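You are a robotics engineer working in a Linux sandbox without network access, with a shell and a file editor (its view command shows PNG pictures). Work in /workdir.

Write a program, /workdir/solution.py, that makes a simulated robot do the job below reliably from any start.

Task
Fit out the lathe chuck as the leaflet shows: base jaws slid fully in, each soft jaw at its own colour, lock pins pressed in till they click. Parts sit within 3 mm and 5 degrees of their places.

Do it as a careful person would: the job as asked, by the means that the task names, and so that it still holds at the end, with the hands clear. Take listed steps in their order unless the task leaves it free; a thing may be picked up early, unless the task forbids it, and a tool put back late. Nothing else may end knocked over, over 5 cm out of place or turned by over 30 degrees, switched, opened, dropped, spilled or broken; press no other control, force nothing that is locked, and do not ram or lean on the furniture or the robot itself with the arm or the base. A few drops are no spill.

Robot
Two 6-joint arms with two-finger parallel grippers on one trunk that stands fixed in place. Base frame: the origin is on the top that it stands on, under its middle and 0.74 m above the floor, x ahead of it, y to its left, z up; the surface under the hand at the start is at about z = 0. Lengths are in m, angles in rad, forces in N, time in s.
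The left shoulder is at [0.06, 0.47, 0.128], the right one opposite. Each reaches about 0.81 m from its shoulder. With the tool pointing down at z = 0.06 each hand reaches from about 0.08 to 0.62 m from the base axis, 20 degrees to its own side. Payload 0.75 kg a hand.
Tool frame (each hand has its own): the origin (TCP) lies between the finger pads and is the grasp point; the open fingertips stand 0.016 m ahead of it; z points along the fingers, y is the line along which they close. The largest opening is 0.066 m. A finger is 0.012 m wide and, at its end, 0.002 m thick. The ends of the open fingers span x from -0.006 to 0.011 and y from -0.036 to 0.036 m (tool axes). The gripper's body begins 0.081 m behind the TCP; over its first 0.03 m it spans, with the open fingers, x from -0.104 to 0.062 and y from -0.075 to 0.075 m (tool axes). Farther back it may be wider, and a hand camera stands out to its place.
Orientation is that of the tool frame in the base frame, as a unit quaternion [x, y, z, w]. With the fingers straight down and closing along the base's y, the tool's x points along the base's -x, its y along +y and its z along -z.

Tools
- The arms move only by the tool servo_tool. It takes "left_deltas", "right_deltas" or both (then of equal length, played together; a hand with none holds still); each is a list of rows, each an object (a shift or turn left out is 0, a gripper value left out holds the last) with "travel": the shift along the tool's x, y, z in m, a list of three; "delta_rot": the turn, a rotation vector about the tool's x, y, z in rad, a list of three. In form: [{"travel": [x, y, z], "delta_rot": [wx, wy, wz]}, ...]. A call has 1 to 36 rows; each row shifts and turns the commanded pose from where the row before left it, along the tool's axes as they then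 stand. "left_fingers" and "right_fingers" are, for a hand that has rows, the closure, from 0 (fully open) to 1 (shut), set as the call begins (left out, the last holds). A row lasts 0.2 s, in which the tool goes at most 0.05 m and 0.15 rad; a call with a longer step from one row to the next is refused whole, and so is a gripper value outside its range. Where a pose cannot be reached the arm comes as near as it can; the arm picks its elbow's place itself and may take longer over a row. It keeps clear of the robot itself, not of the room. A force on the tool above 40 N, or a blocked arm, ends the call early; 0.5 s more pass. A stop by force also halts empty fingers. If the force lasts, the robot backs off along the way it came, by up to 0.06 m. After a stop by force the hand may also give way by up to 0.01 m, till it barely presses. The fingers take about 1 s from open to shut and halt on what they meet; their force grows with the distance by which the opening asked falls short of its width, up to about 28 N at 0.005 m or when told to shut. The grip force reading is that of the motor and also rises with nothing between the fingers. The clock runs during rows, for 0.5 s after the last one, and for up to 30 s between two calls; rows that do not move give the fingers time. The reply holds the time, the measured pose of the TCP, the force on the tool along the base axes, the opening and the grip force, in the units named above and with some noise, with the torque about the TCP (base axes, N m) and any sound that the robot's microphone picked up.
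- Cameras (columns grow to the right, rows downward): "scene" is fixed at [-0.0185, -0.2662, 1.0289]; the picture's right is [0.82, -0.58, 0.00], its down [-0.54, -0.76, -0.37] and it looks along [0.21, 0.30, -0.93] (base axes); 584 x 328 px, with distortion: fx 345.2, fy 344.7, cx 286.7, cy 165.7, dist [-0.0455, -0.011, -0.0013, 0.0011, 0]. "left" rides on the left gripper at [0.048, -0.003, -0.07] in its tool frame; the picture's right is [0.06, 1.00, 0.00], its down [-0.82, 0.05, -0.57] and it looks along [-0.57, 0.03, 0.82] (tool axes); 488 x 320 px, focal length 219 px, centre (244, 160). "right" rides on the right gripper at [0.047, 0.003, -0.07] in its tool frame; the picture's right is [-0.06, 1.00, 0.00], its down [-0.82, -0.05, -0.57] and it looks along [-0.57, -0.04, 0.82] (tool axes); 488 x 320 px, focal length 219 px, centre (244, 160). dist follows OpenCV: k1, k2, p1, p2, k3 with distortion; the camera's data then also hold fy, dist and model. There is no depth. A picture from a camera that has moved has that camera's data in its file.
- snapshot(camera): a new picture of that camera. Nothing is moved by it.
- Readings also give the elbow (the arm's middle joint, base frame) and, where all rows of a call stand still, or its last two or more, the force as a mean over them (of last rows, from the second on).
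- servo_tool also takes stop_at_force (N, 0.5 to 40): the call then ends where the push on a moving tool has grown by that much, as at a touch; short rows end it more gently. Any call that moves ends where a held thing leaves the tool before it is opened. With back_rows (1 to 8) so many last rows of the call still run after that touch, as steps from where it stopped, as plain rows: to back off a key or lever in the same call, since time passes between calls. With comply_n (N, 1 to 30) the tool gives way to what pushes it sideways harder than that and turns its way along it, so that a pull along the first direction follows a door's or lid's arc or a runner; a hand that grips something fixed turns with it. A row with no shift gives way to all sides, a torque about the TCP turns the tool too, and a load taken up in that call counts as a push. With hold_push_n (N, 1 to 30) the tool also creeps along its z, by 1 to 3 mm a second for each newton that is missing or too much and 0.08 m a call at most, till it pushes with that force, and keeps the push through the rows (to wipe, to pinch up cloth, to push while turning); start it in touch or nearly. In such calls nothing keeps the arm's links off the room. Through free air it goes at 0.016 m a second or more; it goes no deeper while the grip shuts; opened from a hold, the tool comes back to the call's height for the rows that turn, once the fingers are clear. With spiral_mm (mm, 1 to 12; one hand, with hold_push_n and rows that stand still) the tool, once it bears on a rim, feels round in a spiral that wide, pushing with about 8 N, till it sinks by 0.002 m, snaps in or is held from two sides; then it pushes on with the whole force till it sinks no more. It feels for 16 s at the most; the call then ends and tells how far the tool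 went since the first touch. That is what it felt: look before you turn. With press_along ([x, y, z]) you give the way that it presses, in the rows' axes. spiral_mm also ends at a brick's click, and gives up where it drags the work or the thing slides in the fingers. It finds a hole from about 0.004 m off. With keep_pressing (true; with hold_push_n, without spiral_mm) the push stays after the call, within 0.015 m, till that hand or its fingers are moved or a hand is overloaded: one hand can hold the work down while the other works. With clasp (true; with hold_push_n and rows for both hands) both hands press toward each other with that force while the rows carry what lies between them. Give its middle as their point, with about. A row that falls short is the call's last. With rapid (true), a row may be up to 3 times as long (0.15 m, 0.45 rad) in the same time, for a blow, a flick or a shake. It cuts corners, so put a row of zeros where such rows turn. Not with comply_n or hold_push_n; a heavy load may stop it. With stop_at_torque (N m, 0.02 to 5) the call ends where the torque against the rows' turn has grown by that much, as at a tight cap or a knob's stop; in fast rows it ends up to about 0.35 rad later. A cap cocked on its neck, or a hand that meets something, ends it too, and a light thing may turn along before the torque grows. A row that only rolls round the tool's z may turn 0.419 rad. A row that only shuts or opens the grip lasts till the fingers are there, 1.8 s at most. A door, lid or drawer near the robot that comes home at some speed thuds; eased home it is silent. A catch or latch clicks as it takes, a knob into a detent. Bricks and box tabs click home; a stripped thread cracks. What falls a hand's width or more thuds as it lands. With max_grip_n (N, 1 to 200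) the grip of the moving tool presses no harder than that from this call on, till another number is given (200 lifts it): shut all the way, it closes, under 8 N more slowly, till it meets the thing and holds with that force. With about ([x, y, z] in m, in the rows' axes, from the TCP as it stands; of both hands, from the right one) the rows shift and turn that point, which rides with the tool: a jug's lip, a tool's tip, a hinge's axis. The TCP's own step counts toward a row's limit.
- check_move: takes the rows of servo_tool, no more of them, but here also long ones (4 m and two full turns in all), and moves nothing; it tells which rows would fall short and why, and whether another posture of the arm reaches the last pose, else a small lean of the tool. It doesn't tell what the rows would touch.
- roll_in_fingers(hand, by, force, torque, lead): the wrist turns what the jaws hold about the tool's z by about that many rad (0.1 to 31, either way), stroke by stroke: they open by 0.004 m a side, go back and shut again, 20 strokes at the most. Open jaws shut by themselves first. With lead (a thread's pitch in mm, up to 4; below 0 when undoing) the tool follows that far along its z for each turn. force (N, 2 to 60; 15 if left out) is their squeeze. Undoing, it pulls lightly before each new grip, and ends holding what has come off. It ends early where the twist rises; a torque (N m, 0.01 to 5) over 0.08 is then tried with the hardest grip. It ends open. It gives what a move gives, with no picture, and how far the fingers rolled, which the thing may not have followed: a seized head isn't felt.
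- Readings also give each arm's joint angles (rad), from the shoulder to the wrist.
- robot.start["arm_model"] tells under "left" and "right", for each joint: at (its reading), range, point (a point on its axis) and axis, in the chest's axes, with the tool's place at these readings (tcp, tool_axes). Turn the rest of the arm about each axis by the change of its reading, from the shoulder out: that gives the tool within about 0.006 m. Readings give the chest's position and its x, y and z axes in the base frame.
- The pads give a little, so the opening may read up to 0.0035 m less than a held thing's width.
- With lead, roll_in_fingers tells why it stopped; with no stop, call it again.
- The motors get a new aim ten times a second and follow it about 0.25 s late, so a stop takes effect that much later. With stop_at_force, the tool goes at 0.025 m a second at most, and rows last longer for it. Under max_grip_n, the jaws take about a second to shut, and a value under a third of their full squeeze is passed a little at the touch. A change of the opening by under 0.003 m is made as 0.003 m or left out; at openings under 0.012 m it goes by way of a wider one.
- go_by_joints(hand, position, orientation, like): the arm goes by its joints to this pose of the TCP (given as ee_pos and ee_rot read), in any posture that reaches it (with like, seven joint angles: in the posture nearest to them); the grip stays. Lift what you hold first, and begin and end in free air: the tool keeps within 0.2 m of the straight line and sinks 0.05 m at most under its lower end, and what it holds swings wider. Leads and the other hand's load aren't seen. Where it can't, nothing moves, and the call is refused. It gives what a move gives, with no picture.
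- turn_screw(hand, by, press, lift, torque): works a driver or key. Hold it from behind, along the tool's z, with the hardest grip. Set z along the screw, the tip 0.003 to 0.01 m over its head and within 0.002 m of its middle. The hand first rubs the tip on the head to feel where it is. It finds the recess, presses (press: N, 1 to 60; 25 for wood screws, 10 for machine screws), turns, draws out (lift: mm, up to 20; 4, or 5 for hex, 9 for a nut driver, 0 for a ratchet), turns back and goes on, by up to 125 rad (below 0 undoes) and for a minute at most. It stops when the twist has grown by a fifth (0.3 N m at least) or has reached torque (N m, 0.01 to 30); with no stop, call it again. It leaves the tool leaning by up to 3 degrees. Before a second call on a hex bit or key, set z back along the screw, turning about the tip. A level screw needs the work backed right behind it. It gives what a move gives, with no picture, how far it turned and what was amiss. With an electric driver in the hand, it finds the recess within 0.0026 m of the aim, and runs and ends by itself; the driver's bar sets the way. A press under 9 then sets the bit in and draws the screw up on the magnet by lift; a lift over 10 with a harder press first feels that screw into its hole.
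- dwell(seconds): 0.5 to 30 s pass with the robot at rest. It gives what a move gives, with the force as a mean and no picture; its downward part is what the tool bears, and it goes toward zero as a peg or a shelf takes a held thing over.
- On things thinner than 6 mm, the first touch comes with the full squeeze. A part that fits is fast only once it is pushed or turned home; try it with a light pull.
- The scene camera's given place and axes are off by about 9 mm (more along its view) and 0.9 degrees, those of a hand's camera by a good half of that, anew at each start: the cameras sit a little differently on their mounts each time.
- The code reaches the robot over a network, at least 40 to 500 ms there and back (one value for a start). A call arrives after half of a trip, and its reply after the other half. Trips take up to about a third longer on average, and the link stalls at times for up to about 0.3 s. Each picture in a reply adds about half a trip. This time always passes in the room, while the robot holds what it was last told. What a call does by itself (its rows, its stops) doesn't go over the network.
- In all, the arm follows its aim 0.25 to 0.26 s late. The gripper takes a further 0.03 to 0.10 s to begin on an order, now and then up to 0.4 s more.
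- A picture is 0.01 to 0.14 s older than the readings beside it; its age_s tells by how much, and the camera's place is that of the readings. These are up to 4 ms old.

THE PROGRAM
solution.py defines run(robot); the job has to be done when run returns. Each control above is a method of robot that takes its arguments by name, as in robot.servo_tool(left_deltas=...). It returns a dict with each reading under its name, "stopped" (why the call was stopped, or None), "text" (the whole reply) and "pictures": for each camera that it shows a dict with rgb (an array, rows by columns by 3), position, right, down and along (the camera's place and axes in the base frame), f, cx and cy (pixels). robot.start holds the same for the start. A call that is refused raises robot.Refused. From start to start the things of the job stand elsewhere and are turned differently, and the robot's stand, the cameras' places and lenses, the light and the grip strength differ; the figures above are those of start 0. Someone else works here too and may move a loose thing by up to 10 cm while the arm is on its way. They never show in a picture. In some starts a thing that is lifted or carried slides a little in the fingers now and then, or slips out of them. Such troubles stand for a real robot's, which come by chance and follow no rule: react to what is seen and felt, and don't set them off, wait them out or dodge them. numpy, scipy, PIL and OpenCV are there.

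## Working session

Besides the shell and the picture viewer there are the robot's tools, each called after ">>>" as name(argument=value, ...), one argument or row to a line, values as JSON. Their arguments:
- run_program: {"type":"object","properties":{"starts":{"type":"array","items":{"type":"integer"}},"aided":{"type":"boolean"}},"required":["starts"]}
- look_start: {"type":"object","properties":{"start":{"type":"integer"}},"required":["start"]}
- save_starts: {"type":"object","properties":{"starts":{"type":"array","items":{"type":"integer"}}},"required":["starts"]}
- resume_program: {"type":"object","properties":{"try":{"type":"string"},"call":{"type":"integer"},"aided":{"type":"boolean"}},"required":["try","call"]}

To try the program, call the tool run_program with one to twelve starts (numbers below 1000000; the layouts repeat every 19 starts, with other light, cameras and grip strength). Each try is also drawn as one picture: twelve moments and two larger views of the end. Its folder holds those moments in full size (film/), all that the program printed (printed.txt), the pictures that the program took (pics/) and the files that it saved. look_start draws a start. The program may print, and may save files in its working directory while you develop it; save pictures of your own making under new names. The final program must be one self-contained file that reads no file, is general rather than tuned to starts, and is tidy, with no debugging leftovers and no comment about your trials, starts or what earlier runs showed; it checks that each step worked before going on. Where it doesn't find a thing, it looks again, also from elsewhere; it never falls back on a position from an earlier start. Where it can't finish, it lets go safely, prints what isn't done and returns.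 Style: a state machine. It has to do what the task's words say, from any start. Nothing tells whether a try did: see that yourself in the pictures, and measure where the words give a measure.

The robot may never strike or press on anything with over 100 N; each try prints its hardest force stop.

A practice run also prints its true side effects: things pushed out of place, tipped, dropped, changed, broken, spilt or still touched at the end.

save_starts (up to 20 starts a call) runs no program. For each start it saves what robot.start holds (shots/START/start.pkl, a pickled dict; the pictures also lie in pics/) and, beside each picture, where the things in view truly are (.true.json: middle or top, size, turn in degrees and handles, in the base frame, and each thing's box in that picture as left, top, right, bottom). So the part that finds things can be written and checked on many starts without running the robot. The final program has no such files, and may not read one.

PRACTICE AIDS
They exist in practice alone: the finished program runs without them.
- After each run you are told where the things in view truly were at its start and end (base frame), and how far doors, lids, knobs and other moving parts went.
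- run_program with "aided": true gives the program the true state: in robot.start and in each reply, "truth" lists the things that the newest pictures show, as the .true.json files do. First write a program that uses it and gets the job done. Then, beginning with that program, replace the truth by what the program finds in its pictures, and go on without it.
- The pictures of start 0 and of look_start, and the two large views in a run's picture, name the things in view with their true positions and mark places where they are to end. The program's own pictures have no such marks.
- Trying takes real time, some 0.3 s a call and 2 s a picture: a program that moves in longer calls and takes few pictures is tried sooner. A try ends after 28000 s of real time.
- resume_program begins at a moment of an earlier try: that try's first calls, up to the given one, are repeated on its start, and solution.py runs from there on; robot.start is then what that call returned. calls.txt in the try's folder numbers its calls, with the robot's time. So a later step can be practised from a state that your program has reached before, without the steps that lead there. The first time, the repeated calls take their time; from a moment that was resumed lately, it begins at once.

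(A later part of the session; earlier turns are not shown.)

```bash
cd /workdir && ls src dev && wc -l src/*.py && cat src/a_head.py src/b_shape.py src/c_arm.py
```

```text
dev:
base0.py
bj.py
c1.py
cal0.pkl
cam.py
chuck0.pkl
chuck1.pkl
crop.py
e1.py
e2.py
e3.py
e4.py
e5.py
ed.py
geo.py
lc.py
lcall.py
lg.sh
lmont.py
log.py
m1.py
m2.py
mk.sh
mont.py
mont2.py
mount0.pkl
mv.py
off.py
p1.py
p2.py
parts1.pkl
pl.py
pm.py
q1.py
q2.py
q3.py
q4.py
q5.py
q6.py
q7.py
ref.pkl
seen.py
sj.py
st.py
t.py
t1.py
v.py

src:
a_head.py
b_shape.py
c_arm.py
d_view.py
e_cell.py
f_part.py
g_find.py
h_plan.py
i_place.py
j_job.py
k_run.py
    88 src/a_head.py
   257 src/b_shape.py
   197 src/c_arm.py
   238 src/d_view.py
   120 src/e_cell.py
   183 src/f_part.py
   361 src/g_find.py
   296 src/h_plan.py
   170 src/i_place.py
   494 src/j_job.py
    18 src/k_run.py
  2422 total
"""Fits out the lathe chuck: work stop, base jaws, soft jaws and lock pins, in the leaflet's order."""
import collections
import copy
import functools
import itertools

import cv2
import numpy as np
from scipy.ndimage import uniform_filter
from scipy.optimize import least_squares
from scipy.spatial.transform import Rotation

MM = 0.001
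DEG = np.pi / 180
UP = np.array([0.0, 0.0, 1.0])
LEVEL = np.array([1.0, 1.0, 0.0])


class Setback(Exception):
    """A step did not come out as planned; the message says how."""


# ---------------------------------------------------------------- poses

def turn(vector):
    return cv2.Rodrigues(np.asarray(vector, float))[0]


def turn_vector(matrix):
    sine = np.array([matrix[2, 1] - matrix[1, 2], matrix[0, 2] - matrix[2, 0], matrix[1, 0] - matrix[0, 1]]) / 2
    cosine = (np.trace(matrix) - 1) / 2
    if cosine < -0.9:
        return Rotation.from_matrix(matrix).as_rotvec()
    return unit(sine) * np.arctan2(norm(sine), cosine)


def rot_x(angle):
    return turn([angle, 0, 0])


def rot_y(angle):
    return turn([0, angle, 0])


def rot_z(angle):
    return turn([0, 0, angle])


def pose(position=(0, 0, 0), rotation=None):
    matrix = np.eye(4)
    matrix[:3, 3] = position
    if rotation is not None:
        matrix[:3, :3] = rotation
    return matrix


def inv(matrix):
    return pose(-matrix[:3, :3].T @ matrix[:3, 3], matrix[:3, :3].T)


def carry(matrix, points):
    return np.asarray(points, float) @ matrix[:3, :3].T + matrix[:3, 3]


def step_pose(step):
    """The pose that a shift and a rotation vector, six numbers, stand for."""
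    return pose(step[:3], turn(step[3:]))


def pose_step(matrix):
    return np.r_[matrix[:3, 3], turn_vector(matrix[:3, :3])]


def heading(matrix):
    return np.arctan2(matrix[1, 0], matrix[0, 0])


def wrap(angle):
    return (angle + np.pi) % (2 * np.pi) - np.pi


def norm(vector):
    return float(np.linalg.norm(vector))


def unit(vector):
    return np.asarray(vector, float) / max(norm(vector), 1e-12)



# ---------------------------------------------------------------- shapes

class Shape:
    """Sample points on a thing's edges, and the convex solids that it is made of. Built in mm, kept in m."""

    def __init__(self, spacing=1.5):
        self.spacing = spacing
        self.points, self.tangents = np.zeros((0, 3)), np.zeros((0, 3))
        self.planes, self.offsets, self.firsts = np.zeros((0, 3)), np.zeros(0), []
        self.rods, self.corners = [], []

    def add(self, points, tangents):
        self.points = np.vstack([self.points, points * MM])
        self.tangents = np.vstack([self.tangents, tangents])

    def shares(self, length, least=1):
        count = max(least, round(length / self.spacing))
        return (np.arange(count) + 0.5) / count

    def line(self, start, end):
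        span = np.subtract(end, start)
        shares = self.shares(norm(span))
        self.add(start + shares[:, None] * span, np.tile(unit(span), (len(shares), 1)))

    def chain(self, outline, z):
        for start, end in zip(outline, outline[1:]):
            self.line([*start, z], [*end, z])

    def arc(self, x, y, z, radius, start=0.0, end=2 * np.pi):
        angle = start + self.shares(radius * (end - start), 8) * (end - start)
        cos, sin, zero = np.cos(angle), np.sin(angle), np.zeros(len(angle))
        self.add(np.c_[x + radius * cos, y + radius * sin, z + zero], np.c_[-sin, cos, zero])

    def solid(self, outline, low, high):
        """A convex upright prism; its outline runs counter-clockwise."""
        outline = np.array(outline, float) * MM
        side = np.roll(outline, -1, 0) - outline
        normals = np.c_[side[:, 1], -side[:, 0]] / np.linalg.norm(side, axis=1)[:, None]
        self.firsts.append(len(self.planes))
        self.planes = np.vstack([self.planes, np.c_[normals, np.zeros(len(outline))], [0, 0, 1], [0, 0, -1]])
        self.offsets = np.r_[self.offsets, (normals * outline).sum(1), high * MM, -low * MM]
        self.corners.append(np.array([[*corner, z * MM] for corner in outline for z in (low, high)]))

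    def block(self, outline, low, high):
        self.solid(outline, low, high)
        for z in (low, high):
            self.chain(outline + outline[:1], z)
        for corner in outline:
            self.line([*corner, low], [*corner, high])

    def rod(self, x, y, radius, low, high):
        """An upright cylinder, whose outline depends on where it is seen from."""
        self.solid(ring(x, y, radius), low, high)
        self.rods.append((np.array([x, y]) * MM, radius * MM, (low + self.shares(high - low) * (high - low)) * MM))

    def edges(self, eye):
        """The edge points that an eye at this place sees, and their directions."""
        points, tangents = [self.points], [self.tangents]
        for centre, radius, heights in self.rods:
            away = eye[:2] - centre
            if norm(away) <= radius:
                continue
            for angle in np.arctan2(away[1], away[0]) + np.array([1, -1]) * np.arccos(radius / norm(away)):
                place = centre + radius * np.array([np.cos(angle), np.sin(angle)])
                points.append(np.c_[np.tile(place, (len(heights), 1)), heights])
                tangents.append(np.tile([0.0, 0.0, 1.0], (len(heights), 1)))
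        points, tangents = np.vstack(points), np.vstack(tangents)
        seen = ~self.hides(eye, points, -0.25 * MM)
        return points[seen], tangents[seen]

    def hides(self, eye, points, grow):
        """Which of the points lie in or behind a solid."""
        if not self.firsts or not len(points):
            return np.zeros(len(points), bool)
        rate = (eye - points) @ self.planes.T
        share = (self.offsets + grow - points @ self.planes.T) / np.where(np.abs(rate) < 1e-12, 1e-12, rate)
        inward = rate <= -1e-12
        enter = np.maximum.reduceat(np.where(inward, share, 0.0), self.firsts, axis=1)
        leave = np.minimum.reduceat(np.where(inward, 1.0, share), self.firsts, axis=1)
        return (np.maximum(enter, 0.0) < np.minimum(leave, 1.0)).any(1)

    def gaps(self, points):
        """How far each point is from the nearest solid, at least."""
        return np.maximum.reduceat(points @ self.planes.T - self.offsets, self.firsts, axis=1).min(1)


def ring(x, y, radius):
    angle = np.arange(20) * np.pi / 10
    return np.c_[x + radius * np.cos(angle), y + radius * np.sin(angle)]


def turned(outline, angle):
    return [tuple(rot_z(angle)[:2, :2] @ corner) for corner in outline]


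def mirrored(half):
    """A counter-clockwise outline from its corners on the +y side, listed from -x to +x."""
    return [(x, -y) for x, y in half] + half[::-1]


# A jaw's frame has x toward its outer end and z up from its foot; the chuck's lies in the middle of its face.
SLOT_ANGLES = (0.0, 120 * DEG, -120 * DEG)
DOT = (62.0, 27.0)
SLOT_DEPTH = 15.9


def chuck_shape():
    shape = Shape(2.5)
    mouth = np.arcsin(16 / 85)
    for angle in SLOT_ANGLES:
        shape.chain(turned([(82, 16), (71.3, 16), (66, 10.86), (24.2, 10.86), (24.2, -10.86), (66, -10.86),
                            (71.3, -16), (82, -16)], angle), 0)
        for side in (1, -1):
            lip = [(24.2, side * 10.86), (66, side * 10.86), (71.3, side * 16), (24.2, side * 16)]
            shape.solid(turned(lip[::side], angle), -8.07, 0)
            shape.chain(turned(lip[:3], angle), -8.07)
            shape.chain(turned([(83.5, side * 16), (24.2, side * 16)], angle), -SLOT_DEPTH)
            shape.arc(*turned([(DOT[0], side * DOT[1])], angle)[0], 0, 6.1)
        shape.arc(*turned([(58, 0)], angle + 60 * DEG)[0], 0, 7.55)
        start, end = angle + mouth, angle + 120 * DEG - mouth
        shape.arc(0, 0, 0, 83.55, start, end)
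        shape.arc(0, 0, -1.65, 85, start, end)
        shape.arc(0, 0, -SLOT_DEPTH, 85, angle - mouth, start)
        rim = [(83.55 * np.cos(step), 83.55 * np.sin(step)) for step in np.linspace(start, end, 10)]
        shape.solid(rim + turned([(24.2, -16)], angle + 120 * DEG) + turned([(24.2, 16)], angle), -SLOT_DEPTH, 0)
    hub = [corner for angle in SLOT_ANGLES for corner in turned([(24.2, -16), (24.2, 16)], angle)]
    shape.solid(hub, -SLOT_DEPTH, 0)
    shape.arc(0, 0, 0, 20.8)
    shape.rod(0, 0, 85, -58.3, -SLOT_DEPTH)
    shape.rod(0, 0, 99.7, -70, -58.3)
    return shape


def stop_shape():
    shape = Shape()
    shape.solid(ring(0, 0, 18.1), 0, 1.4)
    shape.rod(0, 0, 19.5, 1.4, 15.6)
    shape.rod(0, 0, 9.73, 15.6, 43.6)
    for z, radius in ((1.4, 19.5), (15.6, 19.5), (43.6, 9.73)):
        shape.arc(0, 0, z, radius)
    return shape


def base_jaw_shape():
    shape = Shape()
    shape.block(mirrored([(-30, 12.2), (-26.7, 15.5), (30, 15.5)]), 0, 7)
    shape.block(mirrored([(-30, 7.7), (-27.2, 10.53), (30, 10.53)]), 7, 29.8)
    shape.arc(-1.7, 0, 29.8, 4.36)
    shape.rod(19.1, 0, 4, 29.8, 38.6)
    shape.arc(19.1, 0, 38.6, 4)
    return shape


def soft_jaw_shape():
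    shape = Shape()
    nose = mirrored([(-32, 5), (-28.4, 10.2), (-25, 15), (32, 15)])
    shape.block(mirrored([(-16, 15), (32, 15)]), 15.5, 23.8)
    shape.solid(nose, 0, 15.5)
    shape.chain([(-16, 15)] + nose[5:] + nose[:3] + [(-16, -15)], 15.5)
    shape.chain(nose[5:] + nose[:3], 3.8)
    for side in (15, -15):
        shape.line([-25, side, 0], [32, side, 0])
        for x in (-25, 32):
            shape.line([x, side, 0], [x, side, 15.5])
    shape.line([32, -11, 3.8], [32, 11, 3.8])
    for x in (-0.77, 20.5):
        shape.arc(x, 0, 23.8, 4.6)
    return shape


def pin_shape():
    """The pin's frame lies under its head, z toward the head."""
    shape = Shape(1.0)
    shape.rod(0, 0, 7.9, 0, 14.7)
    shape.rod(0, 0, 4, -29.4, 0)
    shape.solid(ring(0, 0, 6.9), 14.7, 15.9)
    shape.solid(ring(0, 0, 2.5), -31.1, -29.4)
    for z, radius in ((0, 7.9), (14.7, 7.9), (15.9, 6.9), (15.9, 3.6), (-29.4, 4), (-31.1, 2.5)):
        shape.arc(0, 0, z, radius)
    return shape


def stand_shape():
    shape = Shape(2.5)
    shape.block(mirrored([(-21.85, 68), (21.85, 68)]), 0, 38.7)
    for y in (-46, 0, 46):
        shape.arc(0, y, 38.7, 4.5)
    return shape


def leaflet_shape():
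    """A tent card; its frame has x away from the robot, y downward and z along the ridge."""
    shape = Shape(8)
    shape.block([(-96.5, 0), (0, -265), (96.5, 0)], -210, 210)
    return shape


def far_bench_shape():
    """The space over the far part of the bench, where things stand that have nothing to do with the job."""
    shape = Shape(100)
    shape.solid(mirrored([(0, 900), (700, 900)]), 0, 220)
    return shape


def post_shape(*stages):
    shape = Shape(10)
    for radius, low, high in stages:
        shape.rod(0, 0, radius, low, high)
    return shape


# ---------------------------------------------------------------- the gripper, in its own frame

FINGER_TIP = np.array([[8.8, 0, 16.0], [-1.7, 0, 16.0]])
FINGER_STAGES = ((16.0, -1.7, 8.8, 0.0, 2.5), (-12.0, -11.2, 14.4, 2.7, 13.1), (-55.0, -31.0, 26.0, 5.0, 24.0))
GRIPPER_BOXES = (((-37, -75, -100), (20, 75, -62)), ((20, -12, -97), (62, 12, -71)),
                 ((-104, -24, -132), (-60, 24, -86)), ((-37, -42, -215), (25, 42, -100)))


def finger_points(opening, side, spacing):
    """Points on the outside of one finger."""
    stages = np.array(FINGER_STAGES)[::-1]
    points = []
    for z in np.r_[np.arange(16.0, -12, -spacing), np.linspace(-12, -55, 5)]:
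        low, high, inner, outer = (np.interp(z, stages[:, 0], stages[:, column]) for column in range(1, 5))
        points += [(x, side * y, z) for x in (low, (low + high) / 2, high) for y in (inner, outer)]
    return np.array(points) * MM + [0, side * opening / 2, 0]


def finger_outline(opening):
    """The fingers' edges that the hand's camera sees against what lies behind them."""
    shape = Shape()
    for side in (1, -1):
        near, far, far_up, near_up = np.vstack([FINGER_TIP, [-11.2, 2.7, -12.0], [14.4, 13.1, -12.0]]) \
            * [1, side, 1] + [0, side * opening / MM / 2, 0]
        shape.line(near, far)
        shape.line(far, far_up)
        shape.line(near, near_up)
    return shape


def body_points():
    points = [(x, y, z) for x, z in ((-88, -81), (-111, -112)) for y in (-24, 0, 24)]
    for low, high in GRIPPER_BOXES:
        axes = [np.linspace(start, end, 2 + (end - start) // 28) for start, end in zip(low, high)]
        points += [point for point in itertools.product(*axes) if np.any(np.equal(point, low) | np.equal(point, high))]
    return np.array(points) * MM


GRIPPER_BODY = body_points()


@functools.lru_cache(maxsize=None)
def gripper_points(opening_mm):
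    return np.vstack([finger_points(opening_mm * MM, side, 4.0) for side in (1, -1)] + [GRIPPER_BODY])


# ---------------------------------------------------------------- the arms

SHOULDER = {"left": np.array([0.06, 0.47, 0.128]), "right": np.array([0.06, -0.47, 0.128])}
UPPER_ARM = np.array([0.0595, 0.0, 0.3])
FOREARM = 0.3
TOOL_LENGTH = 0.2
JOINT_AXES = (2, 1, 1, 2, 1, 2)
JOINT_LOW = np.array([-2.97, -1.70, 0.30, -2.97, -1.75, -2.97])
JOINT_HIGH = np.array([2.97, 1.15, 2.72, 2.97, 2.13, 2.97])
STIFFNESS = np.array([43.0, 265.0, 227.0, 10.4, 37.0, 10.4])
SHOULDER_TORQUE = 10.8
FULL_OPENING = 0.066
DOWN = np.diag([-1.0, 1.0, -1.0])


def links(hand, joints):
    """The frame of each joint, from the shoulder out, and last that of the tool."""
    frame, frames = pose(SHOULDER[hand]), []
    shifts = (0, 0, UPPER_ARM, 0, (0, 0, FOREARM), 0)
    for axis, shift, angle in zip(JOINT_AXES, shifts, joints):
        frame = frame @ pose(shift, turn(np.eye(3)[axis] * angle))
        frames.append(frame)
    return frames + [frame @ pose((0, 0, TOOL_LENGTH))]


def forward(hand, joints):
    return links(hand, joints)[-1]


def jacobian(hand, joints):
    *frames, tool = links(hand, joints)
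    axes = np.array([frame[:3, axis] for frame, axis in zip(frames, JOINT_AXES)])
    levers = tool[:3, 3] - np.array([frame[:3, 3] for frame in frames])
    return np.c_[np.cross(axes, levers), axes].T


def inverse(hand, tool):
    """The joint angles, elbow up, that bring the tool to this pose; None where it is out of reach."""
    wrist = tool[:3, 3] - TOOL_LENGTH * tool[:3, 2] - SHOULDER[hand]
    upper, skew = norm(UPPER_ARM), np.arctan2(UPPER_ARM[0], UPPER_ARM[2])
    cosine = (wrist @ wrist - upper ** 2 - FOREARM ** 2) / (2 * upper * FOREARM)
    if abs(cosine) >= 1:
        return None
    bend = np.arccos(cosine)
    lean = np.arctan2(norm(wrist[:2]), wrist[2]) - np.arctan2(FOREARM * np.sin(bend), upper + FOREARM * cosine)
    waist = np.arctan2(wrist[1], wrist[0])
    rest = (rot_z(waist) @ rot_y(lean + bend)).T @ tool[:3, :3]
    return np.array([waist, lean - skew, bend + skew, np.arctan2(rest[1, 2], rest[0, 2]),
                     np.arccos(np.clip(rest[2, 2], -1, 1)), np.arctan2(rest[2, 1], -rest[2, 0])])


def burden(hand, joints, mass):
    """The share of the shoulder's strength that the arm's own weight and a load take up."""
    outward = rot_z(joints[0])[:, 0]
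    elbow, _, wrist, _, tool = (np.array([frame[:3, 3] for frame in links(hand, joints)[2:]]) - SHOULDER[hand]) @ outward
    return 9.81 * (0.8 * elbow + 0.77 * wrist + (0.4 + mass) * tool) / SHOULDER_TORQUE


def facing(yaw, pitch=0.0):
    """Fingers down, the camera looking toward yaw; a pitch swings the fingertips that way."""
    return rot_z(yaw) @ rot_y(-pitch) @ DOWN


def allowed(joints):
    """Inside the joints' ranges, and away from the stretched wrist."""
    return joints is not None and np.all((joints > JOINT_LOW) & (joints < JOINT_HIGH)) and joints[4] > 0.3


def shifted(frame, shift):
    return pose(shift) @ frame


def camera_pose(picture):
    left, _, right = np.linalg.svd(np.array([picture["right"], picture["down"], picture["along"]]).T)
    return pose(picture["position"], left @ right)


class Arm:
    """One arm. Its joints lag within a band of slack around their aim, which every move allows for."""

    def __init__(self, robot, hand):
        self.robot, self.hand = robot, hand
        self.side = 1 if hand == "left" else -1
        self.offsets = np.zeros(6)
        self.read(robot.start)
        self.mount = self.finger_mount = inv(self.tool) @ camera_pose(robot.start["pictures"][hand])
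        self.aim, self.doubt = self.reading.copy(), (0.3 * DEG) ** 2
        self.load = self.hold = None
        self.clicks, self.failures = 0, []

    @property
    def joints(self):
        return self.reading + self.offsets

    @property
    def tool(self):
        return forward(self.hand, self.joints)

    def read(self, reply):
        """Takes the joint angles from a reply, sharpened by the tool's pose, which has more digits."""
        signs = np.array([-self.side, 1, 1, -self.side, 1, -self.side])
        joints = np.array(reply[self.hand + "_joint angles"])[[0, 1, 3, 4, 5, 6]] * signs
        tool = forward(self.hand, joints)
        rotation = Rotation.from_quat(reply[self.hand + "_ee_rot"]).as_matrix()
        miss = np.r_[reply[self.hand + "_ee_pos"] - tool[:3, 3], turn_vector(rotation @ tool[:3, :3].T)]
        weights = 1 / np.repeat([0.12 * MM, 0.001], 3)
        system = np.vstack([jacobian(self.hand, joints) * weights[:, None], np.eye(6) / 0.0005])
        self.reading = joints + np.linalg.lstsq(system, np.r_[miss * weights, np.zeros(6)], rcond=None)[0]
        self.opening = reply[self.hand + "_gripper_width"]
        self.reply = reply

    def rows(self, aims):
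        """Rows of servo_tool that lead the command through these joint angles."""
        rows = []
        for aim in aims:
            whole = pose_step(inv(forward(self.hand, self.aim)) @ forward(self.hand, aim))
            count = 1 + int(max(norm(whole[:3]) / 0.045, norm(whole[3:]) / 0.135))
            poses = [forward(self.hand, between) for between in np.linspace(self.aim, aim, count + 1)]
            for before, after in zip(poses, poses[1:]):
                step = pose_step(inv(before) @ after)
                rows.append({"travel": step[:3].tolist(), "delta_rot": step[3:].tolist()})
            self.aim = np.array(aim)
        return rows

    def send(self, aims, opening=None, **options):
        """Plays the aims, and tells whether all of them were played. Only a touch that was asked for may end them."""
        rows = self.rows(aims)
        if opening is not None:
            options[self.hand + "_fingers"] = float(np.clip(1 - opening / FULL_OPENING, 0, 1))
        for first in range(0, len(rows), 36):
            self.read(self.robot.servo_tool(**{self.hand + "_deltas": rows[first:first + 36]}, **options))
            self.clicks += any(sound in self.reply["text"] for sound in ("click", "snap"))
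            if self.reply["stopped"]:
                self.aim, self.doubt = self.reading.copy(), (0.5 * DEG) ** 2
                if "as was asked" not in self.reply["text"]:
                    raise Setback("the %s arm was stopped: %s" % (self.hand, self.reply["stopped"]))
                return False
        return True

    def slack(self, joints):
        radius = norm((links(self.hand, joints)[4][:3, 3] - SHOULDER[self.hand])[:2])
        return np.array([0.11, max(1.62 * radius, 0.35), 0.45, 0.16, 0.13, 0.16]) * DEG

    def aim_for(self, joints):
        """The aim that holds the arm at these joint angles: the shoulder sags under its burden."""
        share = burden(self.hand, joints, self.load.kind.mass if self.load else 0.0)
        return joints - self.offsets - np.eye(6)[1] * 1.9 * DEG * share ** 2

    def follow(self, path, opening=None, free=True, **options):
        """Goes along a path of joint angles. In free air, what is left over at its end tells where the aim really is."""
        path = np.vstack([self.joints, path])
        index = np.arange(1, len(path))
        trend = path[np.minimum(index + 1, len(path) - 1)] - path[np.maximum(index - 2, 0)]
        leads = np.clip(trend / (0.08 * DEG), -1, 1) * [self.slack(joints) for joints in path[1:]]
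        aims = np.array([self.aim_for(joints) for joints in path[1:]])
        done = self.send([*(aims + leads), aims[-1] + leads[-1], aims[-1]], opening, **options)
        self.doubt += (0.04 * DEG) ** 2 + (0.008 * min(np.abs(path[-1] - path[0]).max(), 1.0)) ** 2
        if done and free:
            miss, gain = self.joints - path[-1], self.doubt / (self.doubt + (0.15 * DEG) ** 2)
            stuck = (np.abs(miss) > 0.2 * DEG) & (np.abs(self.joints - path[0]) < 0.3 * np.abs(path[-1] - path[0]))
            self.aim += np.where(stuck, 0.9, gain) * miss
            self.doubt *= 1 - gain
        return done

    def line_path(self, start, goal, step):
        shift, twist = goal[:3, 3] - start[:3, 3], turn_vector(start[:3, :3].T @ goal[:3, :3])
        count = 1 + int(max(norm(shift), 0.15 * norm(twist)) / step)
        path = [inverse(self.hand, pose(start[:3, 3] + share * shift, start[:3, :3] @ turn(share * twist)))
                for share in np.arange(1, count + 1) / count]
        return [joints for joints in path if joints is not None] or [self.joints]

    def line(self, goal, step=12 * MM, **options):
        """Takes the tool straight to a pose, by so much a row."""
        return self.follow(self.line_path(self.tool, goal, step), **options)

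    def settle(self, goal, within, tries=4):
        """Corrects until the tool is that near to the pose."""
        for _ in range(tries):
            miss = pose_step(inv(goal) @ self.tool)
            if norm(miss[:3]) < within and norm(miss[3:]) < 10 * within:
                return
            self.line(goal)

    def push(self, goal, force, step, **options):
        """Goes straight to a pose, then leans on what is there with a force: the joints act as springs."""
        path = self.line_path(self.tool, goal, step)
        rates = jacobian(self.hand, path[-1])[:3]
        wind_up = rates.T @ force / STIFFNESS
        count = 1 + int(norm(rates @ wind_up) / step)
        return self.follow(path + [path[-1] + wind_up * (index + 1) / count for index in range(count)], free=False, **options)

    def set_opening(self, opening):
        """Opens or shuts the fingers, with the arm at ease where it is."""
        self.send([self.aim_for(self.joints)] * 5, opening)
        self.doubt += (0.2 * DEG) ** 2
```

```bash
cd /workdir && cat src/d_view.py src/e_cell.py src/f_part.py
```

```text
# ---------------------------------------------------------------- seeing

def sample(image, pixels):
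    return cv2.remap(image, np.float32(pixels), None, cv2.INTER_LINEAR, borderMode=cv2.BORDER_REPLICATE)


class View:
    """A picture of a hand's camera, with the place that it was taken from."""

    def __init__(self, arm, picture):
        self.arm, self.reading, self.opening = arm, arm.reading.copy(), arm.opening
        self.rgb = cv2.GaussianBlur(np.float32(picture["rgb"]) / 255, (0, 0), 0.6)
        self.tones = np.sqrt(self.rgb)
        self.focal, self.centre = picture["f"], np.array([picture["cx"], picture["cy"]]) - 0.5
        self.size = np.array(self.rgb.shape[1::-1])
        self.register()

    def register(self):
        """Places the camera by the arm's present calibration, and marks what the fingers cover."""
        self.tool = forward(self.arm.hand, self.reading + self.arm.offsets)
        self.camera = self.tool @ self.arm.mount
        fingers = self.paint([finger_points(self.opening, side, 7.0) for side in (1, -1)], self.tool)
        self.fingers = cv2.dilate(fingers, np.ones((5, 5), np.uint8)) > 0

    def toned(self, tones):
        """The same view, with its edges sought in another image."""
        other = copy.copy(self)
        other.tones = tones
        return other

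    def project(self, points, frame=np.eye(4)):
        local = carry(inv(self.camera) @ frame, points)
        return local[..., :2] / np.maximum(local[..., 2:], 5 * MM) * self.focal + self.centre

    def ground(self, pixels, height):
        """Where the rays through these pixels meet a level plane."""
        rays = np.insert((np.asarray(pixels) - self.centre) / self.focal, 2, 1.0, axis=-1) @ self.camera[:3, :3].T
        return self.camera[:3, 3] + rays * (height - self.camera[2, 3]) / np.minimum(rays[..., 2:], -0.01)

    def open_at(self, pixels):
        """Which pixels lie in the picture and beside the fingers."""
        inside = np.all((pixels > 1) & (pixels < self.size - 2), axis=-1)
        column, row = np.moveaxis(np.clip(np.round(pixels), 0, self.size - 1).astype(int), -1, 0)
        return inside & ~self.fingers[row, column]

    def paint(self, solids, frame):
        """The pixels that convex solids, given by their corners, cover."""
        mask = np.zeros(self.rgb.shape[:2], np.uint8)
        for corners in solids:
            depth = carry(inv(self.camera) @ frame, corners)[:, 2] - 10 * MM
            ahead, behind = np.flatnonzero(depth > 0), np.flatnonzero(depth <= 0)
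            if len(ahead):
                first, second = (index.ravel() for index in np.meshgrid(ahead, behind))
                share = (depth[first] / (depth[first] - depth[second]))[:, None]
                corners = np.vstack([corners[ahead], corners[first] + share * (corners[second] - corners[first])])
                cv2.fillConvexPoly(mask, cv2.convexHull(np.int32(np.round(self.project(corners, frame) * 8))), 1, shift=3)
        return mask

    def outline(self, shape, frame, others=(), masked=True):
        """The edge points of a shape that show in the picture: in its own frame, as pixels, and their normals."""
        eye = self.camera[:3, 3]
        points, tangents = shape.edges(carry(inv(frame), eye))
        pixels = self.project(points, frame)
        along = self.project(points + 0.1 * MM * tangents, frame) - pixels
        length = np.linalg.norm(along, axis=1)
        shown = (length > 0.02) & (self.open_at(pixels) if masked else True)
        for other in others:
            shown[shown] = ~other.hides(eye, carry(frame, points[shown]), 0.5 * MM)
        return points[shown], pixels[shown], along[shown, ::-1] * [-1, 1] / length[shown, None]

    def nearest_edges(self, pixels, normals, reach):
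        """How far along each normal the likeliest edge lies, and how clear it is, from 0 to 1."""
        steps = np.arange(-reach - 1, reach + 1.01, 0.25)
        line = pixels[:, None] + steps[:, None] * normals[:, None]
        aside = (normals[:, ::-1] * [1, -1])[:, None]
        profile = sum(sample(self.tones, line + shift * aside) for shift in (-1, 0, 1)) / 3
        slope, steps = np.linalg.norm(profile[:, 4:] - profile[:, :-4], axis=2), steps[3:-3]
        before, middle, after = slope[:, :-2], slope[:, 1:-1], slope[:, 2:]
        nearness = np.exp(-0.5 * (1.5 * steps / reach) ** 2)
        merit = np.where((middle >= before) & (middle > after), np.minimum(middle, 0.1) * nearness, 0)
        best = np.arange(len(pixels)), merit.argmax(1)
        bend = np.minimum(before[best] - 2 * middle[best] + after[best], -1e-9)
        distances = steps[best[1]] + 0.125 * np.clip((before[best] - after[best]) / bend, -1, 1)
        return distances, np.clip((middle[best] - 0.008) / 0.04, 0, 1) * (merit[best] > 0)

    def fit(self, shape, start, spread, reaches, others=(), prior=None, masked=True):
        """Lays a shape's edges on the picture's. It may leave the prior pose by about spread, in its own axes."""
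        frame, prior = start, start if prior is None else prior
        for reach in reaches:
            points, pixels, normals = self.outline(shape, frame, others, masked)
            if len(points) < 6:
                break
            distances, clearness = self.nearest_edges(pixels, normals, reach)
            targets = (pixels * normals).sum(1) + distances
            for _ in range(3):
                seen = inv(self.camera) @ frame
                local = carry(seen, points)
                flat = (local[:, :2] * normals).sum(1) / local[:, 2]
                misses = targets - self.focal * flat - normals @ self.centre
                rates = (np.c_[normals, -flat] * self.focal / local[:, 2:]) @ seen[:3, :3]
                rates = np.c_[rates, np.cross(points, rates)]
                weights = 0.6 * clearness / (1 + (misses / (0.3 * reach)) ** 2)
                system = rates.T * weights @ rates + np.diag(1 / spread ** 2)
                pull = rates.T @ (weights * misses) - pose_step(inv(prior) @ frame) / spread ** 2
                frame = frame @ step_pose(np.linalg.solve(system, pull))
        return frame

    def support(self, shape, frame, others=(), masked=True):
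        """The share of a shape's visible edge points that have an edge of the picture on them, and their number."""
        points, pixels, normals = self.outline(shape, frame, others, masked)
        if len(points) < 6:
            return 0.0, 0
        distances, clearness = self.nearest_edges(pixels, normals, 2)
        return float(np.mean(clearness * np.exp(-0.5 * (distances / 0.7) ** 2))), len(points)

    def best_shifts(self, shape, frame, steps, count, blur, others=(), masked=True):
        """Of many steps from a pose, the poses whose edges lie best on the picture's."""
        points, _, normals = self.outline(shape, frame, others, masked)
        if len(points) < 6:
            return [frame]
        points, normals = points[::1 + len(points) // 150], normals[::1 + len(points) // 150]
        smooth = cv2.GaussianBlur(self.tones, (0, 0), blur)
        turns = Rotation.from_rotvec(steps[:, 3:]).as_matrix()
        pixels = self.project(points @ turns.transpose(0, 2, 1) + steps[:, None, :3], frame)
        slope = np.linalg.norm(sample(smooth, pixels + blur * normals) - sample(smooth, pixels - blur * normals), axis=2)
        merit = np.minimum(slope, 0.15) * (self.open_at(pixels) if masked else 1)
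        return [frame @ step_pose(steps[index]) for index in np.argsort(-merit.sum(1))[:count]]


def spreads(shift_mm, turn_deg):
    return np.r_[np.broadcast_to(shift_mm, 3) * MM, np.broadcast_to(turn_deg, 3) * DEG]


def grid(*axes):
    return np.array(list(itertools.product(*axes)), float)


def blobs(mask):
    """The middle and the area of each patch in a mask."""
    _, _, stats, middles = cv2.connectedComponentsWithStats(np.uint8(mask))
    return middles[1:], stats[1:, cv2.CC_STAT_AREA]


# ---------------------------------------------------------------- the chuck and the calibration

CHUCK = chuck_shape()
CHUCK_HEIGHT = 0.070
COLOURS = ("red", "green", "blue")


def tint(rgb, colour):
    """How far a colour's channel stands out from the other two, as a share of the brightest."""
    own = COLOURS.index(colour)
    return (rgb[..., own] - np.delete(rgb, own, axis=-1).max(-1)) / (rgb.max(-1) + 0.03)


def find_dots(view):
    """For each colour, the pixels of patches that have about a dot's size if they lie on the chuck's face."""
    dots = {}
    for colour in COLOURS:
        middles, areas = blobs(tint(view.rgb, colour) > (0.3 if colour == "red" else 0.15))
        across, down = (view.ground(middles + step, CHUCK_HEIGHT) - view.ground(middles, CHUCK_HEIGHT)
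                        for step in np.eye(2))
        areas = areas * np.linalg.norm(np.cross(across, down), axis=1) / MM ** 2
        dots[colour] = middles[(areas > 35) & (areas < 260)]
    return dots


def dot_matches(view, dots, frame, slots):
    """The chuck's dots that have a patch of their colour near them, and these patches."""
    matches = []
    for colour, side in itertools.product(COLOURS, (1, -1)):
        dot = rot_z(slots[colour]) @ [DOT[0] * MM, side * DOT[1] * MM, 0]
        if len(dots[colour]):
            gaps = np.linalg.norm(view.ground(dots[colour], CHUCK_HEIGHT) - carry(frame, dot), axis=1)
            if gaps.min() < 18 * MM:
                matches.append((dot, dots[colour][gaps.argmin()]))
    return matches


def find_chuck(view):
    """The chuck's pose, x along the red slot, and the angle of each colour's slot; None if it is not seen."""
    dots, best = find_dots(view), ([], None, None)
    for colour, order in itertools.product(COLOURS, (1, -1)):
        slots = {name: order * angle for name, angle in zip(COLOURS, SLOT_ANGLES)}
        for first, second in itertools.permutations(view.ground(dots[colour], CHUCK_HEIGHT), 2):
            if abs(norm(first - second) - 2 * DOT[1] * MM) < 14 * MM:
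                outward = np.cross(unit(first - second), [0, 0, 1])
                frame = pose((first + second) / 2 - DOT[0] * MM * outward,
                             rot_z(np.arctan2(outward[1], outward[0]) - slots[colour]))
                best = max(best, (dot_matches(view, dots, frame, slots), frame, slots), key=lambda tried: len(tried[0]))
    matches, frame, slots = best
    if len(matches) < 4:
        return None
    points, pixels = (np.array(column) for column in zip(*matches))
    spread = spreads(30, 5)
    step = least_squares(lambda step: np.r_[(view.project(points, frame @ step_pose(step)) - pixels).ravel(),
                                            0.5 * step / spread], np.zeros(6), x_scale=spread, loss="soft_l1").x
    frame = view.fit(CHUCK, frame @ step_pose(step), spread, (4, 3, 2, 1.5, 1.5))
    return (frame, slots) if view.support(CHUCK, frame)[0] > 0.3 else None


def find_mount(view):
    """The camera's pose on the gripper, from the fingers' edges, and how well they are seen."""
    shape = finger_outline(view.opening)
    span = np.arange(-18, 19, 2) * MM
    starts = view.best_shifts(shape, view.tool, grid(span, span, span, [0], [0], [0]), 6, 2.5, masked=False)
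    fits = [view.fit(shape, start, spreads(10, 0.5), (5, 3, 2, 1.5), masked=False) for start in starts]
    merit, tool = max(((view.support(shape, fit, masked=False)[0], fit) for fit in fits), key=lambda pair: pair[0])
    return inv(tool) @ view.camera, merit


def calibrate(sightings, chuck):
    """Sets the arms' joint offsets and camera mounts from views of the chuck, and gives the chuck's pose."""
    arms = list(dict.fromkeys(view.arm for view, _ in sightings))
    mount_spread, view_spread = spreads(0.5, 0.25), spreads(0.4, 0.2)

    def unpack(values):
        frame = pose((values[0], values[1], CHUCK_HEIGHT), rot_z(values[2]))
        return frame, dict(zip(arms, values[3:].reshape(-1, 2, 6)))

    def misses(values):
        frame, own = unpack(values)
        rows = [np.r_[offsets / (2 * DEG), step / mount_spread] for offsets, step in own.values()]
        for view, seen in sightings:
            offsets, step = own[view.arm]
            tool = forward(view.arm.hand, view.reading + offsets)
            rows.append(pose_step(inv(frame) @ tool @ step_pose(step) @ view.arm.finger_mount @ seen) / view_spread)
        return np.concatenate(rows)

    start = np.r_[chuck[:2, 3], heading(chuck), np.concatenate([np.r_[arm.offsets, np.zeros(6)] for arm in arms])]
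    values = least_squares(misses, start, x_scale=0.01).x
    frame, own = unpack(least_squares(misses, values, x_scale=0.01, loss="soft_l1", f_scale=1.5).x)
    for arm, (offsets, step) in own.items():
        arm.offsets, arm.mount = offsets, step_pose(step) @ arm.finger_mount
    return frame


# ---------------------------------------------------------------- the work cell

class Thing:
    """Something with a shape, at a pose, and the sorts of surface that it shows."""

    def __init__(self, name, shape, frame=None, surfaces=("black", "steel")):
        self.name, self.shape, self.pose, self.surfaces = name, shape, frame, surfaces
        self.corners = np.vstack(shape.corners)
        self.low, self.high = self.corners.min(0), self.corners.max(0)

    @property
    def middle(self):
        return carry(self.pose, (self.low + self.high) / 2)

    def gaps(self, points):
        """How far the points are from it, at least."""
        local = carry(inv(self.pose), points)
        gaps = np.maximum(self.low - local, local - self.high).max(1)
        near = gaps < 60 * MM
        if near.any():
            gaps[near] = self.shape.gaps(local[near])
        return gaps

    def hides(self, eye, points, grow=0.0):
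        """Which of the points an eye at this place cannot see for it."""
        local = inv(self.pose)
        return self.shape.hides(carry(local, eye), carry(local, points), grow)


def hidden(eye, points, things):
    return np.any([thing.hides(eye, points) for thing in things], axis=0)


def fixtures():
    """The robot's mast and arm bases."""
    things = [Thing("mast foot", post_shape((53, 0, 46), (42, 46, 104)), pose()),
              Thing("mast", post_shape((14, 0, 600)), pose((-0.005, 0, 0.1), rot_y(-17 * DEG)))]
    return things + [Thing(hand + " base", post_shape((106, 0, 12), (68, 12, 150)), pose(shoulder * [1, 1, 0]))
                     for hand, shoulder in SHOULDER.items()]


def clearance(hand, joints, opening, things, load=None):
    """The least gap between the things or the bench and the gripper, the forearm or the corners of a load."""
    frames = links(hand, joints)
    gripper = gripper_points(round(opening / MM))
    points = [np.linspace(frames[2][:3, 3], frames[4][:3, 3], 7), carry(frames[-1], gripper)]
    radii = [np.full(7, 35 * MM), np.where(gripper[:, 2] < -60 * MM, 5 * MM, 0)]
    if load is not None:
        points.append(carry(frames[-1], load))
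        radii.append(np.zeros(len(load)))
    points, radii = np.vstack(points), np.concatenate(radii)
    return min((gaps - radii).min() for gaps in [points[:, 2]] + [thing.gaps(points) for thing in things])


def joint_path(hand, stops):
    """Rows of joint angles through the stops, at a travelling pace."""
    path = []
    for start, end in zip(stops, stops[1:]):
        reach = norm(forward(hand, end)[:3, 3] - forward(hand, start)[:3, 3])
        count = 1 + int(max(np.abs(end - start).max() / 0.11, reach / 0.03))
        path += list(np.linspace(start, end, count + 1)[1:])
    return path


def raised(hand, joints, height):
    """Joint angles with the tool at least that high; drawn toward the shoulder where the reach needs it."""
    tool = forward(hand, joints)
    inward = unit((SHOULDER[hand] - tool[:3, 3]) * [1, 1, 0])
    for pull in np.arange(0, 0.13, 0.02):
        higher = inverse(hand, shifted(tool, pull * inward + [0, 0, max(0.0, height - tool[2, 3])]))
        if allowed(higher):
            return higher
    return joints


def roundabout(hand, start, goal, clear):
    """Stops that join two postures, from trees of clear ways that grow at random from both; None if they do not meet."""
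    chance, side, trees = np.random.default_rng(0), np.sign(SHOULDER[hand][1]), ([[start]], [[goal]])
    for attempt in range(500):
        own, other = trees[attempt % 2], trees[1 - attempt % 2]
        x, y, z, yaw, pitch = chance.uniform((-0.1, -0.1, 0.1, -np.pi, -0.4), (0.5, 0.7, 0.35, np.pi, 0.4))
        target = inverse(hand, pose((x, side * y, z), facing(yaw, pitch)))
        if allowed(target):
            branch = min(own, key=lambda branch: norm(branch[-1] - target))
            tip = branch[-1] + chance.uniform(0.1, 1) * (target - branch[-1])
            if clear([branch[-1], tip]):
                own.append(branch + [tip])
                meeting = min(other, key=lambda branch: norm(branch[-1] - tip))
                if clear([tip, meeting[-1]]):
                    return (own[-1] + meeting[::-1])[::1 if own is trees[0] else -1]
    return None


def find_path(hand, start, goal, opening, things, load=None):
    """A clear way between two postures: straight, else over the things, else round them. None if there is none."""
    def room(joints):
        return clearance(hand, joints, opening, things, load)

    def clear(stops):
        return all(room(joints) >= needed for joints in joint_path(hand, stops))

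    needed = min(20 * MM, room(start) - 1.5 * MM, room(goal) - 1.5 * MM)
    side = np.sign(SHOULDER[hand][1])
    detours = [inverse(hand, pose((x, side * y, 0.24), facing(-side * 45 * DEG)))
               for x, y in ((0.25, 0.2), (0.3, 0.35), (0.2, 0.1))]
    for detour in [[]] + [[joints] for joints in detours]:
        for height in (0.0, 0.1, 0.14, 0.18, 0.23, 0.3):
            stops = [start, raised(hand, start, height), *detour, raised(hand, goal, height), goal]
            if clear(stops):
                return joint_path(hand, stops)
    stops = roundabout(hand, start, goal, clear)
    return stops and joint_path(hand, stops)


def looking(arm, point, distance, rotation, ahead=18 * DEG):
    """The tool's pose that has a point in the open part of the picture, that far from the camera."""
    sight = arm.mount[:3, 3] + distance * np.array([-np.sin(ahead), 0, np.cos(ahead)])
    return pose(point - rotation @ sight, rotation)


# ---------------------------------------------------------------- the parts and their seats

Hold = collections.namedtuple("Hold", "pose width")


class Kind:
    """What all parts of one sort share. The first rest is the usual one; spare holds only serve to turn or shift a part."""

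    def __init__(self, name, shape, surface, mass, rests, holds=(), spare_holds=(), symmetry=1, stud=None):
        self.name, self.shape, self.surface, self.mass, self.stud = name, shape, surface, mass, stud
        self.rests = [resting(shape, turn(np.array(rest) * DEG)) for rest in rests]
        self.holds, self.all_holds = holds, [*holds, *spare_holds]
        self.symmetry, self.round = symmetry, symmetry == 0
        self.corners = np.vstack(shape.corners)
        probes = np.random.default_rng(0).uniform(self.corners.min(0), self.corners.max(0), (1500, 3))
        self.probes = probes[shape.gaps(probes) < 0][:120]

    def laid_down(self, frame):
        """The pose in the usual rest that is nearest to this one."""
        rest = self.rests[0]
        axis = 0 if rest[2, 2] > 0.9 else 2
        laid = pose(rotation=rot_z(np.arctan2(frame[1, axis], frame[0, axis]))) @ rest
        return shifted(laid, (frame - laid)[:3, 3] * LEVEL)

    def alike(self, frame, other, shift, angle):
        """Whether two poses differ, in what matters, by less than this."""
        step = inv(frame) @ other
        cosine = step[2, 2] if self.round else (np.trace(step[:3, :3]) - 1) / 2
        return norm(step[:3, 3]) < shift and cosine > np.cos(angle)

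    def rests_on_bench(self, frame):
        """Whether a part could lie like this with nothing to lean on."""
        tilts = [abs(np.arccos(rest[2, 2]) - np.arccos(np.clip(frame[2, 2], -1, 1))) if self.round
                 else np.arccos(np.clip(rest[2, :3] @ frame[2, :3], -1, 1)) for rest in self.rests]
        return min(tilts) < 12 * DEG and abs(carry(frame, self.corners)[:, 2].min()) < 7 * MM

    def spins(self, frame):
        """The poses that stand for the same as this one, as far as they matter for gripping."""
        if not self.round:
            return [frame]
        if abs(frame[2, 2]) > 0.9:
            angles = np.arange(0, 360, 15) * DEG
        else:
            angles = np.arctan2(frame[2, 1], frame[2, 0]) + np.array([0, 180]) * DEG
        return [frame @ pose(rotation=rot_z(angle)) for angle in angles]


def resting(shape, rotation):
    """The pose in which a shape, so turned, lies on the bench with its middle over the origin."""
    corners = np.vstack(shape.corners) @ rotation.T
    middle = (corners.min(0) + corners.max(0)) / 2
    return pose((-middle[0], -middle[1], -corners[:, 2].min()), rotation)


def pinch(point, width, depth, closing="y", pitches=np.arange(0, 360, 7.5), flips=(0, 180)):
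    """The holds that close along an axis on a point, with the fingertips that far beyond it; all in mm and degrees."""
    axes = {"x": rot_z(90 * DEG), "y": np.eye(3), "z": rot_x(90 * DEG)}[closing] if isinstance(closing, str) else closing
    pad = pose((FINGER_TIP.mean(0) - [0, 0, depth]) * MM)
    return [Hold(pad @ inv(pose(np.array(point) * MM, axes) @ pose(rotation=rot_y(pitch) @ facing(flip))), width * MM)
            for flip, pitch in grid(flips, pitches) * DEG]


SLANTS = np.arange(22.5, 61, 7.5)
STOP = Kind("work stop", stop_shape(), "brass", 0.24, [(0, 0, 0), (0, 109, 0), (0, 180, 0)],
            pinch((0, 0, 29), 19.5, 6, flips=[0]), pinch((0, 0, 8), 39, 5, flips=[0]), symmetry=0)
BASE_JAW = Kind("base jaw", base_jaw_shape(), "black", 0.33,
                [(0, 0, 0), (0, 90, 0), (0, -90, 0), (102.3, 0, 0), (-102.3, 0, 0), (0, 191.7, 0)],
                pinch((1, 0, 25.5), 21, 6),
                pinch((0, 0, 17), 60, 4, "x") + pinch((-6, 0, 14.9), 29.8, 4, "z")
                + pinch((0, 0, 3.5), 31, 6, pitches=np.arange(112.5, 248, 7.5)), stud=np.array([19.1, 0, 39.0]) * MM)
SOFT_JAWS = {colour: Kind(colour + " soft jaw", soft_jaw_shape(), colour, 0.13,
                          [(0, 0, 0), (0, 90, 0), (90, 0, 0), (-90, 0, 0), (0, 180, 0)],
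                          pinch((4, 0, 13), 30, 6),
                          [hold for side in (1, -1) for hold in pinch((8, side * 7, 22.5), 48, 2.5, "x", side * SLANTS)
                           + pinch((8, side * 9, 11.9), 23.8, 5, "z", np.arange(-60, 61, 7.5) + 90 + side * 90)])
             for colour in COLOURS}
PIN = Kind("lock pin", pin_shape(), "steel", 0.04, [(0, 82.5, 0), (0, 180, 0)], pinch((0, 0, 8), 16, 4, flips=[0]),
           pinch((0, 0, -7.5), 47, 2.5, rot_y(-82.5 * DEG) @ rot_z(90 * DEG)), symmetry=0)
PIN_HEAD = 15.9 * MM
HOME = 1.4 * MM
SNUG = 0.3 * MM
STAND = Kind("pin stand", stand_shape(), "black", 0.0, [(0, 0, 0)], symmetry=2)
STAND_HOLES = [pose((0, y * MM, 39 * MM)) for y in (-46, 0, 46)]


class Part(Thing):
    """A loose part. One that has fallen may lie any way up, and on or against other things."""

    def __init__(self, kind):
        super().__init__(kind.name, kind.shape, surfaces=[kind.surface])
        self.kind = kind
        self.seat = self.last_place = None
        self.sharpness = 0.0
        self.searches = self.misses = self.nudges = self.relays = 0
        self.fallen = self.examined = False
        self.false_leads = []

    def lose(self, place, fallen=False):
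        if self.seat:
            self.seat.fill(None)
        self.seat = self.pose = None
        self.last_place, self.fallen, self.examined = place, self.fallen or fallen, False
        self.false_leads = []

    def lay(self, frame):
        """Notes the pose in which a close look has found it."""
        height = carry(frame, self.corners)[:, 2].min()
        self.pose = shifted(frame, -height * UP) if height < 6 * MM else frame
        usual = self.kind.laid_down(frame)
        self.fallen = not self.kind.alike(usual, self.pose, 6 * MM, (12 if self.kind is PIN else 7) * DEG)
        if not self.fallen:
            self.pose, self.sharpness = usual, 3.0

    @property
    def in_stand(self):
        return self.kind is PIN and self.pose is not None and self.pose[2, 2] > 0.9 and self.pose[2, 3] > 30 * MM


class Seat:
    """A place for a part. Its way in is a list of shifts from it, in its own axes, of which two are in free air."""

    def __init__(self, name, kind, frame, way_in, under=None, slants=()):
        self.name, self.kind, self.pose, self.under, self.slants = name, kind, frame, under, slants
        self.way_in = np.array(way_in) * MM @ frame[:3, :3].T
        self.setbacks = self.blocks = 0
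        self.fill(None)

    def fill(self, part):
        self.part = part
        self.checked = self.done = self.clicked = self.snugged = False
        self.silent_presses = 0
        if part:
            part.seat, part.fallen = self, False

    @property
    def stand_out(self):
        """How far its part lies outward of it."""
        return max(carry(inv(self.pose), self.part.pose[:3, 3])[0], 0)

    def note(self, frame):
        """Takes note of how its part has been seen to sit."""
        self.part.pose, self.checked = frame, True
        self.done = self.clicked if self.kind is PIN else self.kind is STOP or self.stand_out < HOME
        if self.clicked:
            self.part.pose = shifted(self.pose, self.play())
        if self.kind in SOFT_JAWS.values():
            self.under.part.pose = shifted(self.under.pose, self.stand_out * self.pose[:3, 0])

    def takes_in(self, frame):
        """Whether a part at this pose is in the seat, or well on its way in."""
        along = {BASE_JAW: (45, 0, 0), PIN: (0, 0, 22), STOP: (0, 0, 0)}.get(self.kind, (10, 0, 0))
        return any(self.kind.alike(self.pose @ pose(shift), frame, 3.5 * MM, 8 * DEG)
                   for shift in np.linspace(np.zeros(3), along, 16) * MM)

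    def goals(self, hold):
        """The poses in which a part may be let go here, each with the slant from which it then drops into place."""
        for goal in self.kind.spins(self.pose):
            yield goal, 0.0
            for slant in self.slants:
                tipped = turn(goal[:3, :3] @ hold.pose[1, :3] * slant) @ goal[:3, :3]
                yield shifted(resting(self.kind.shape, tipped), goal[:3, 3] * LEVEL), abs(slant)

    def play(self):
        """How far the seat has shifted with the jaw that it is on."""
        return self.pose[:3, 0] * (self.under.stand_out if self.under and self.under.part else 0)


def chuck_seats(chuck, slots):
    """The seats, in the leaflet's steps."""
    bore = chuck @ pose((0, 0, -SLOT_DEPTH * MM))
    steps = [[Seat("the work stop", STOP, bore, [(0, 0, 50), (0, 0, 22), (0, 0, 11), (0, 0, 0)])], [], [], []]
    for colour, angle in slots.items():
        base = Seat("the base jaw at " + colour, BASE_JAW, bore @ pose(rotation=rot_z(angle)) @ pose((53.9 * MM, 0, 0)),
                    [(76, 0, 35), (68, 0, 7), (51, 0, 6.5), (51, 0, -1.2), (38, 0, -0.6), (20, 0, -0.3), (0, 0, 0)])
        soft = Seat("the %s soft jaw" % colour, SOFT_JAWS[colour], base.pose @ pose((-1.2 * MM, 0, 26 * MM)),
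                    [(-0.7, 0, 45), (-0.7, 0, 17), (-0.7, 0, 5), (-0.7, 0, 0)], base)
        pin = Seat("the lock pin at " + colour, PIN, soft.pose @ pose((-0.5 * MM, 0, 23.8 * MM)),
                   [(0, 0, 60), (0, 0, 35.5), (0, 0, 26.5), (0, 0, 12.5)], soft)
        for step, seat in zip(steps[1:], (base, soft, pin)):
            step.append(seat)
    return steps
```

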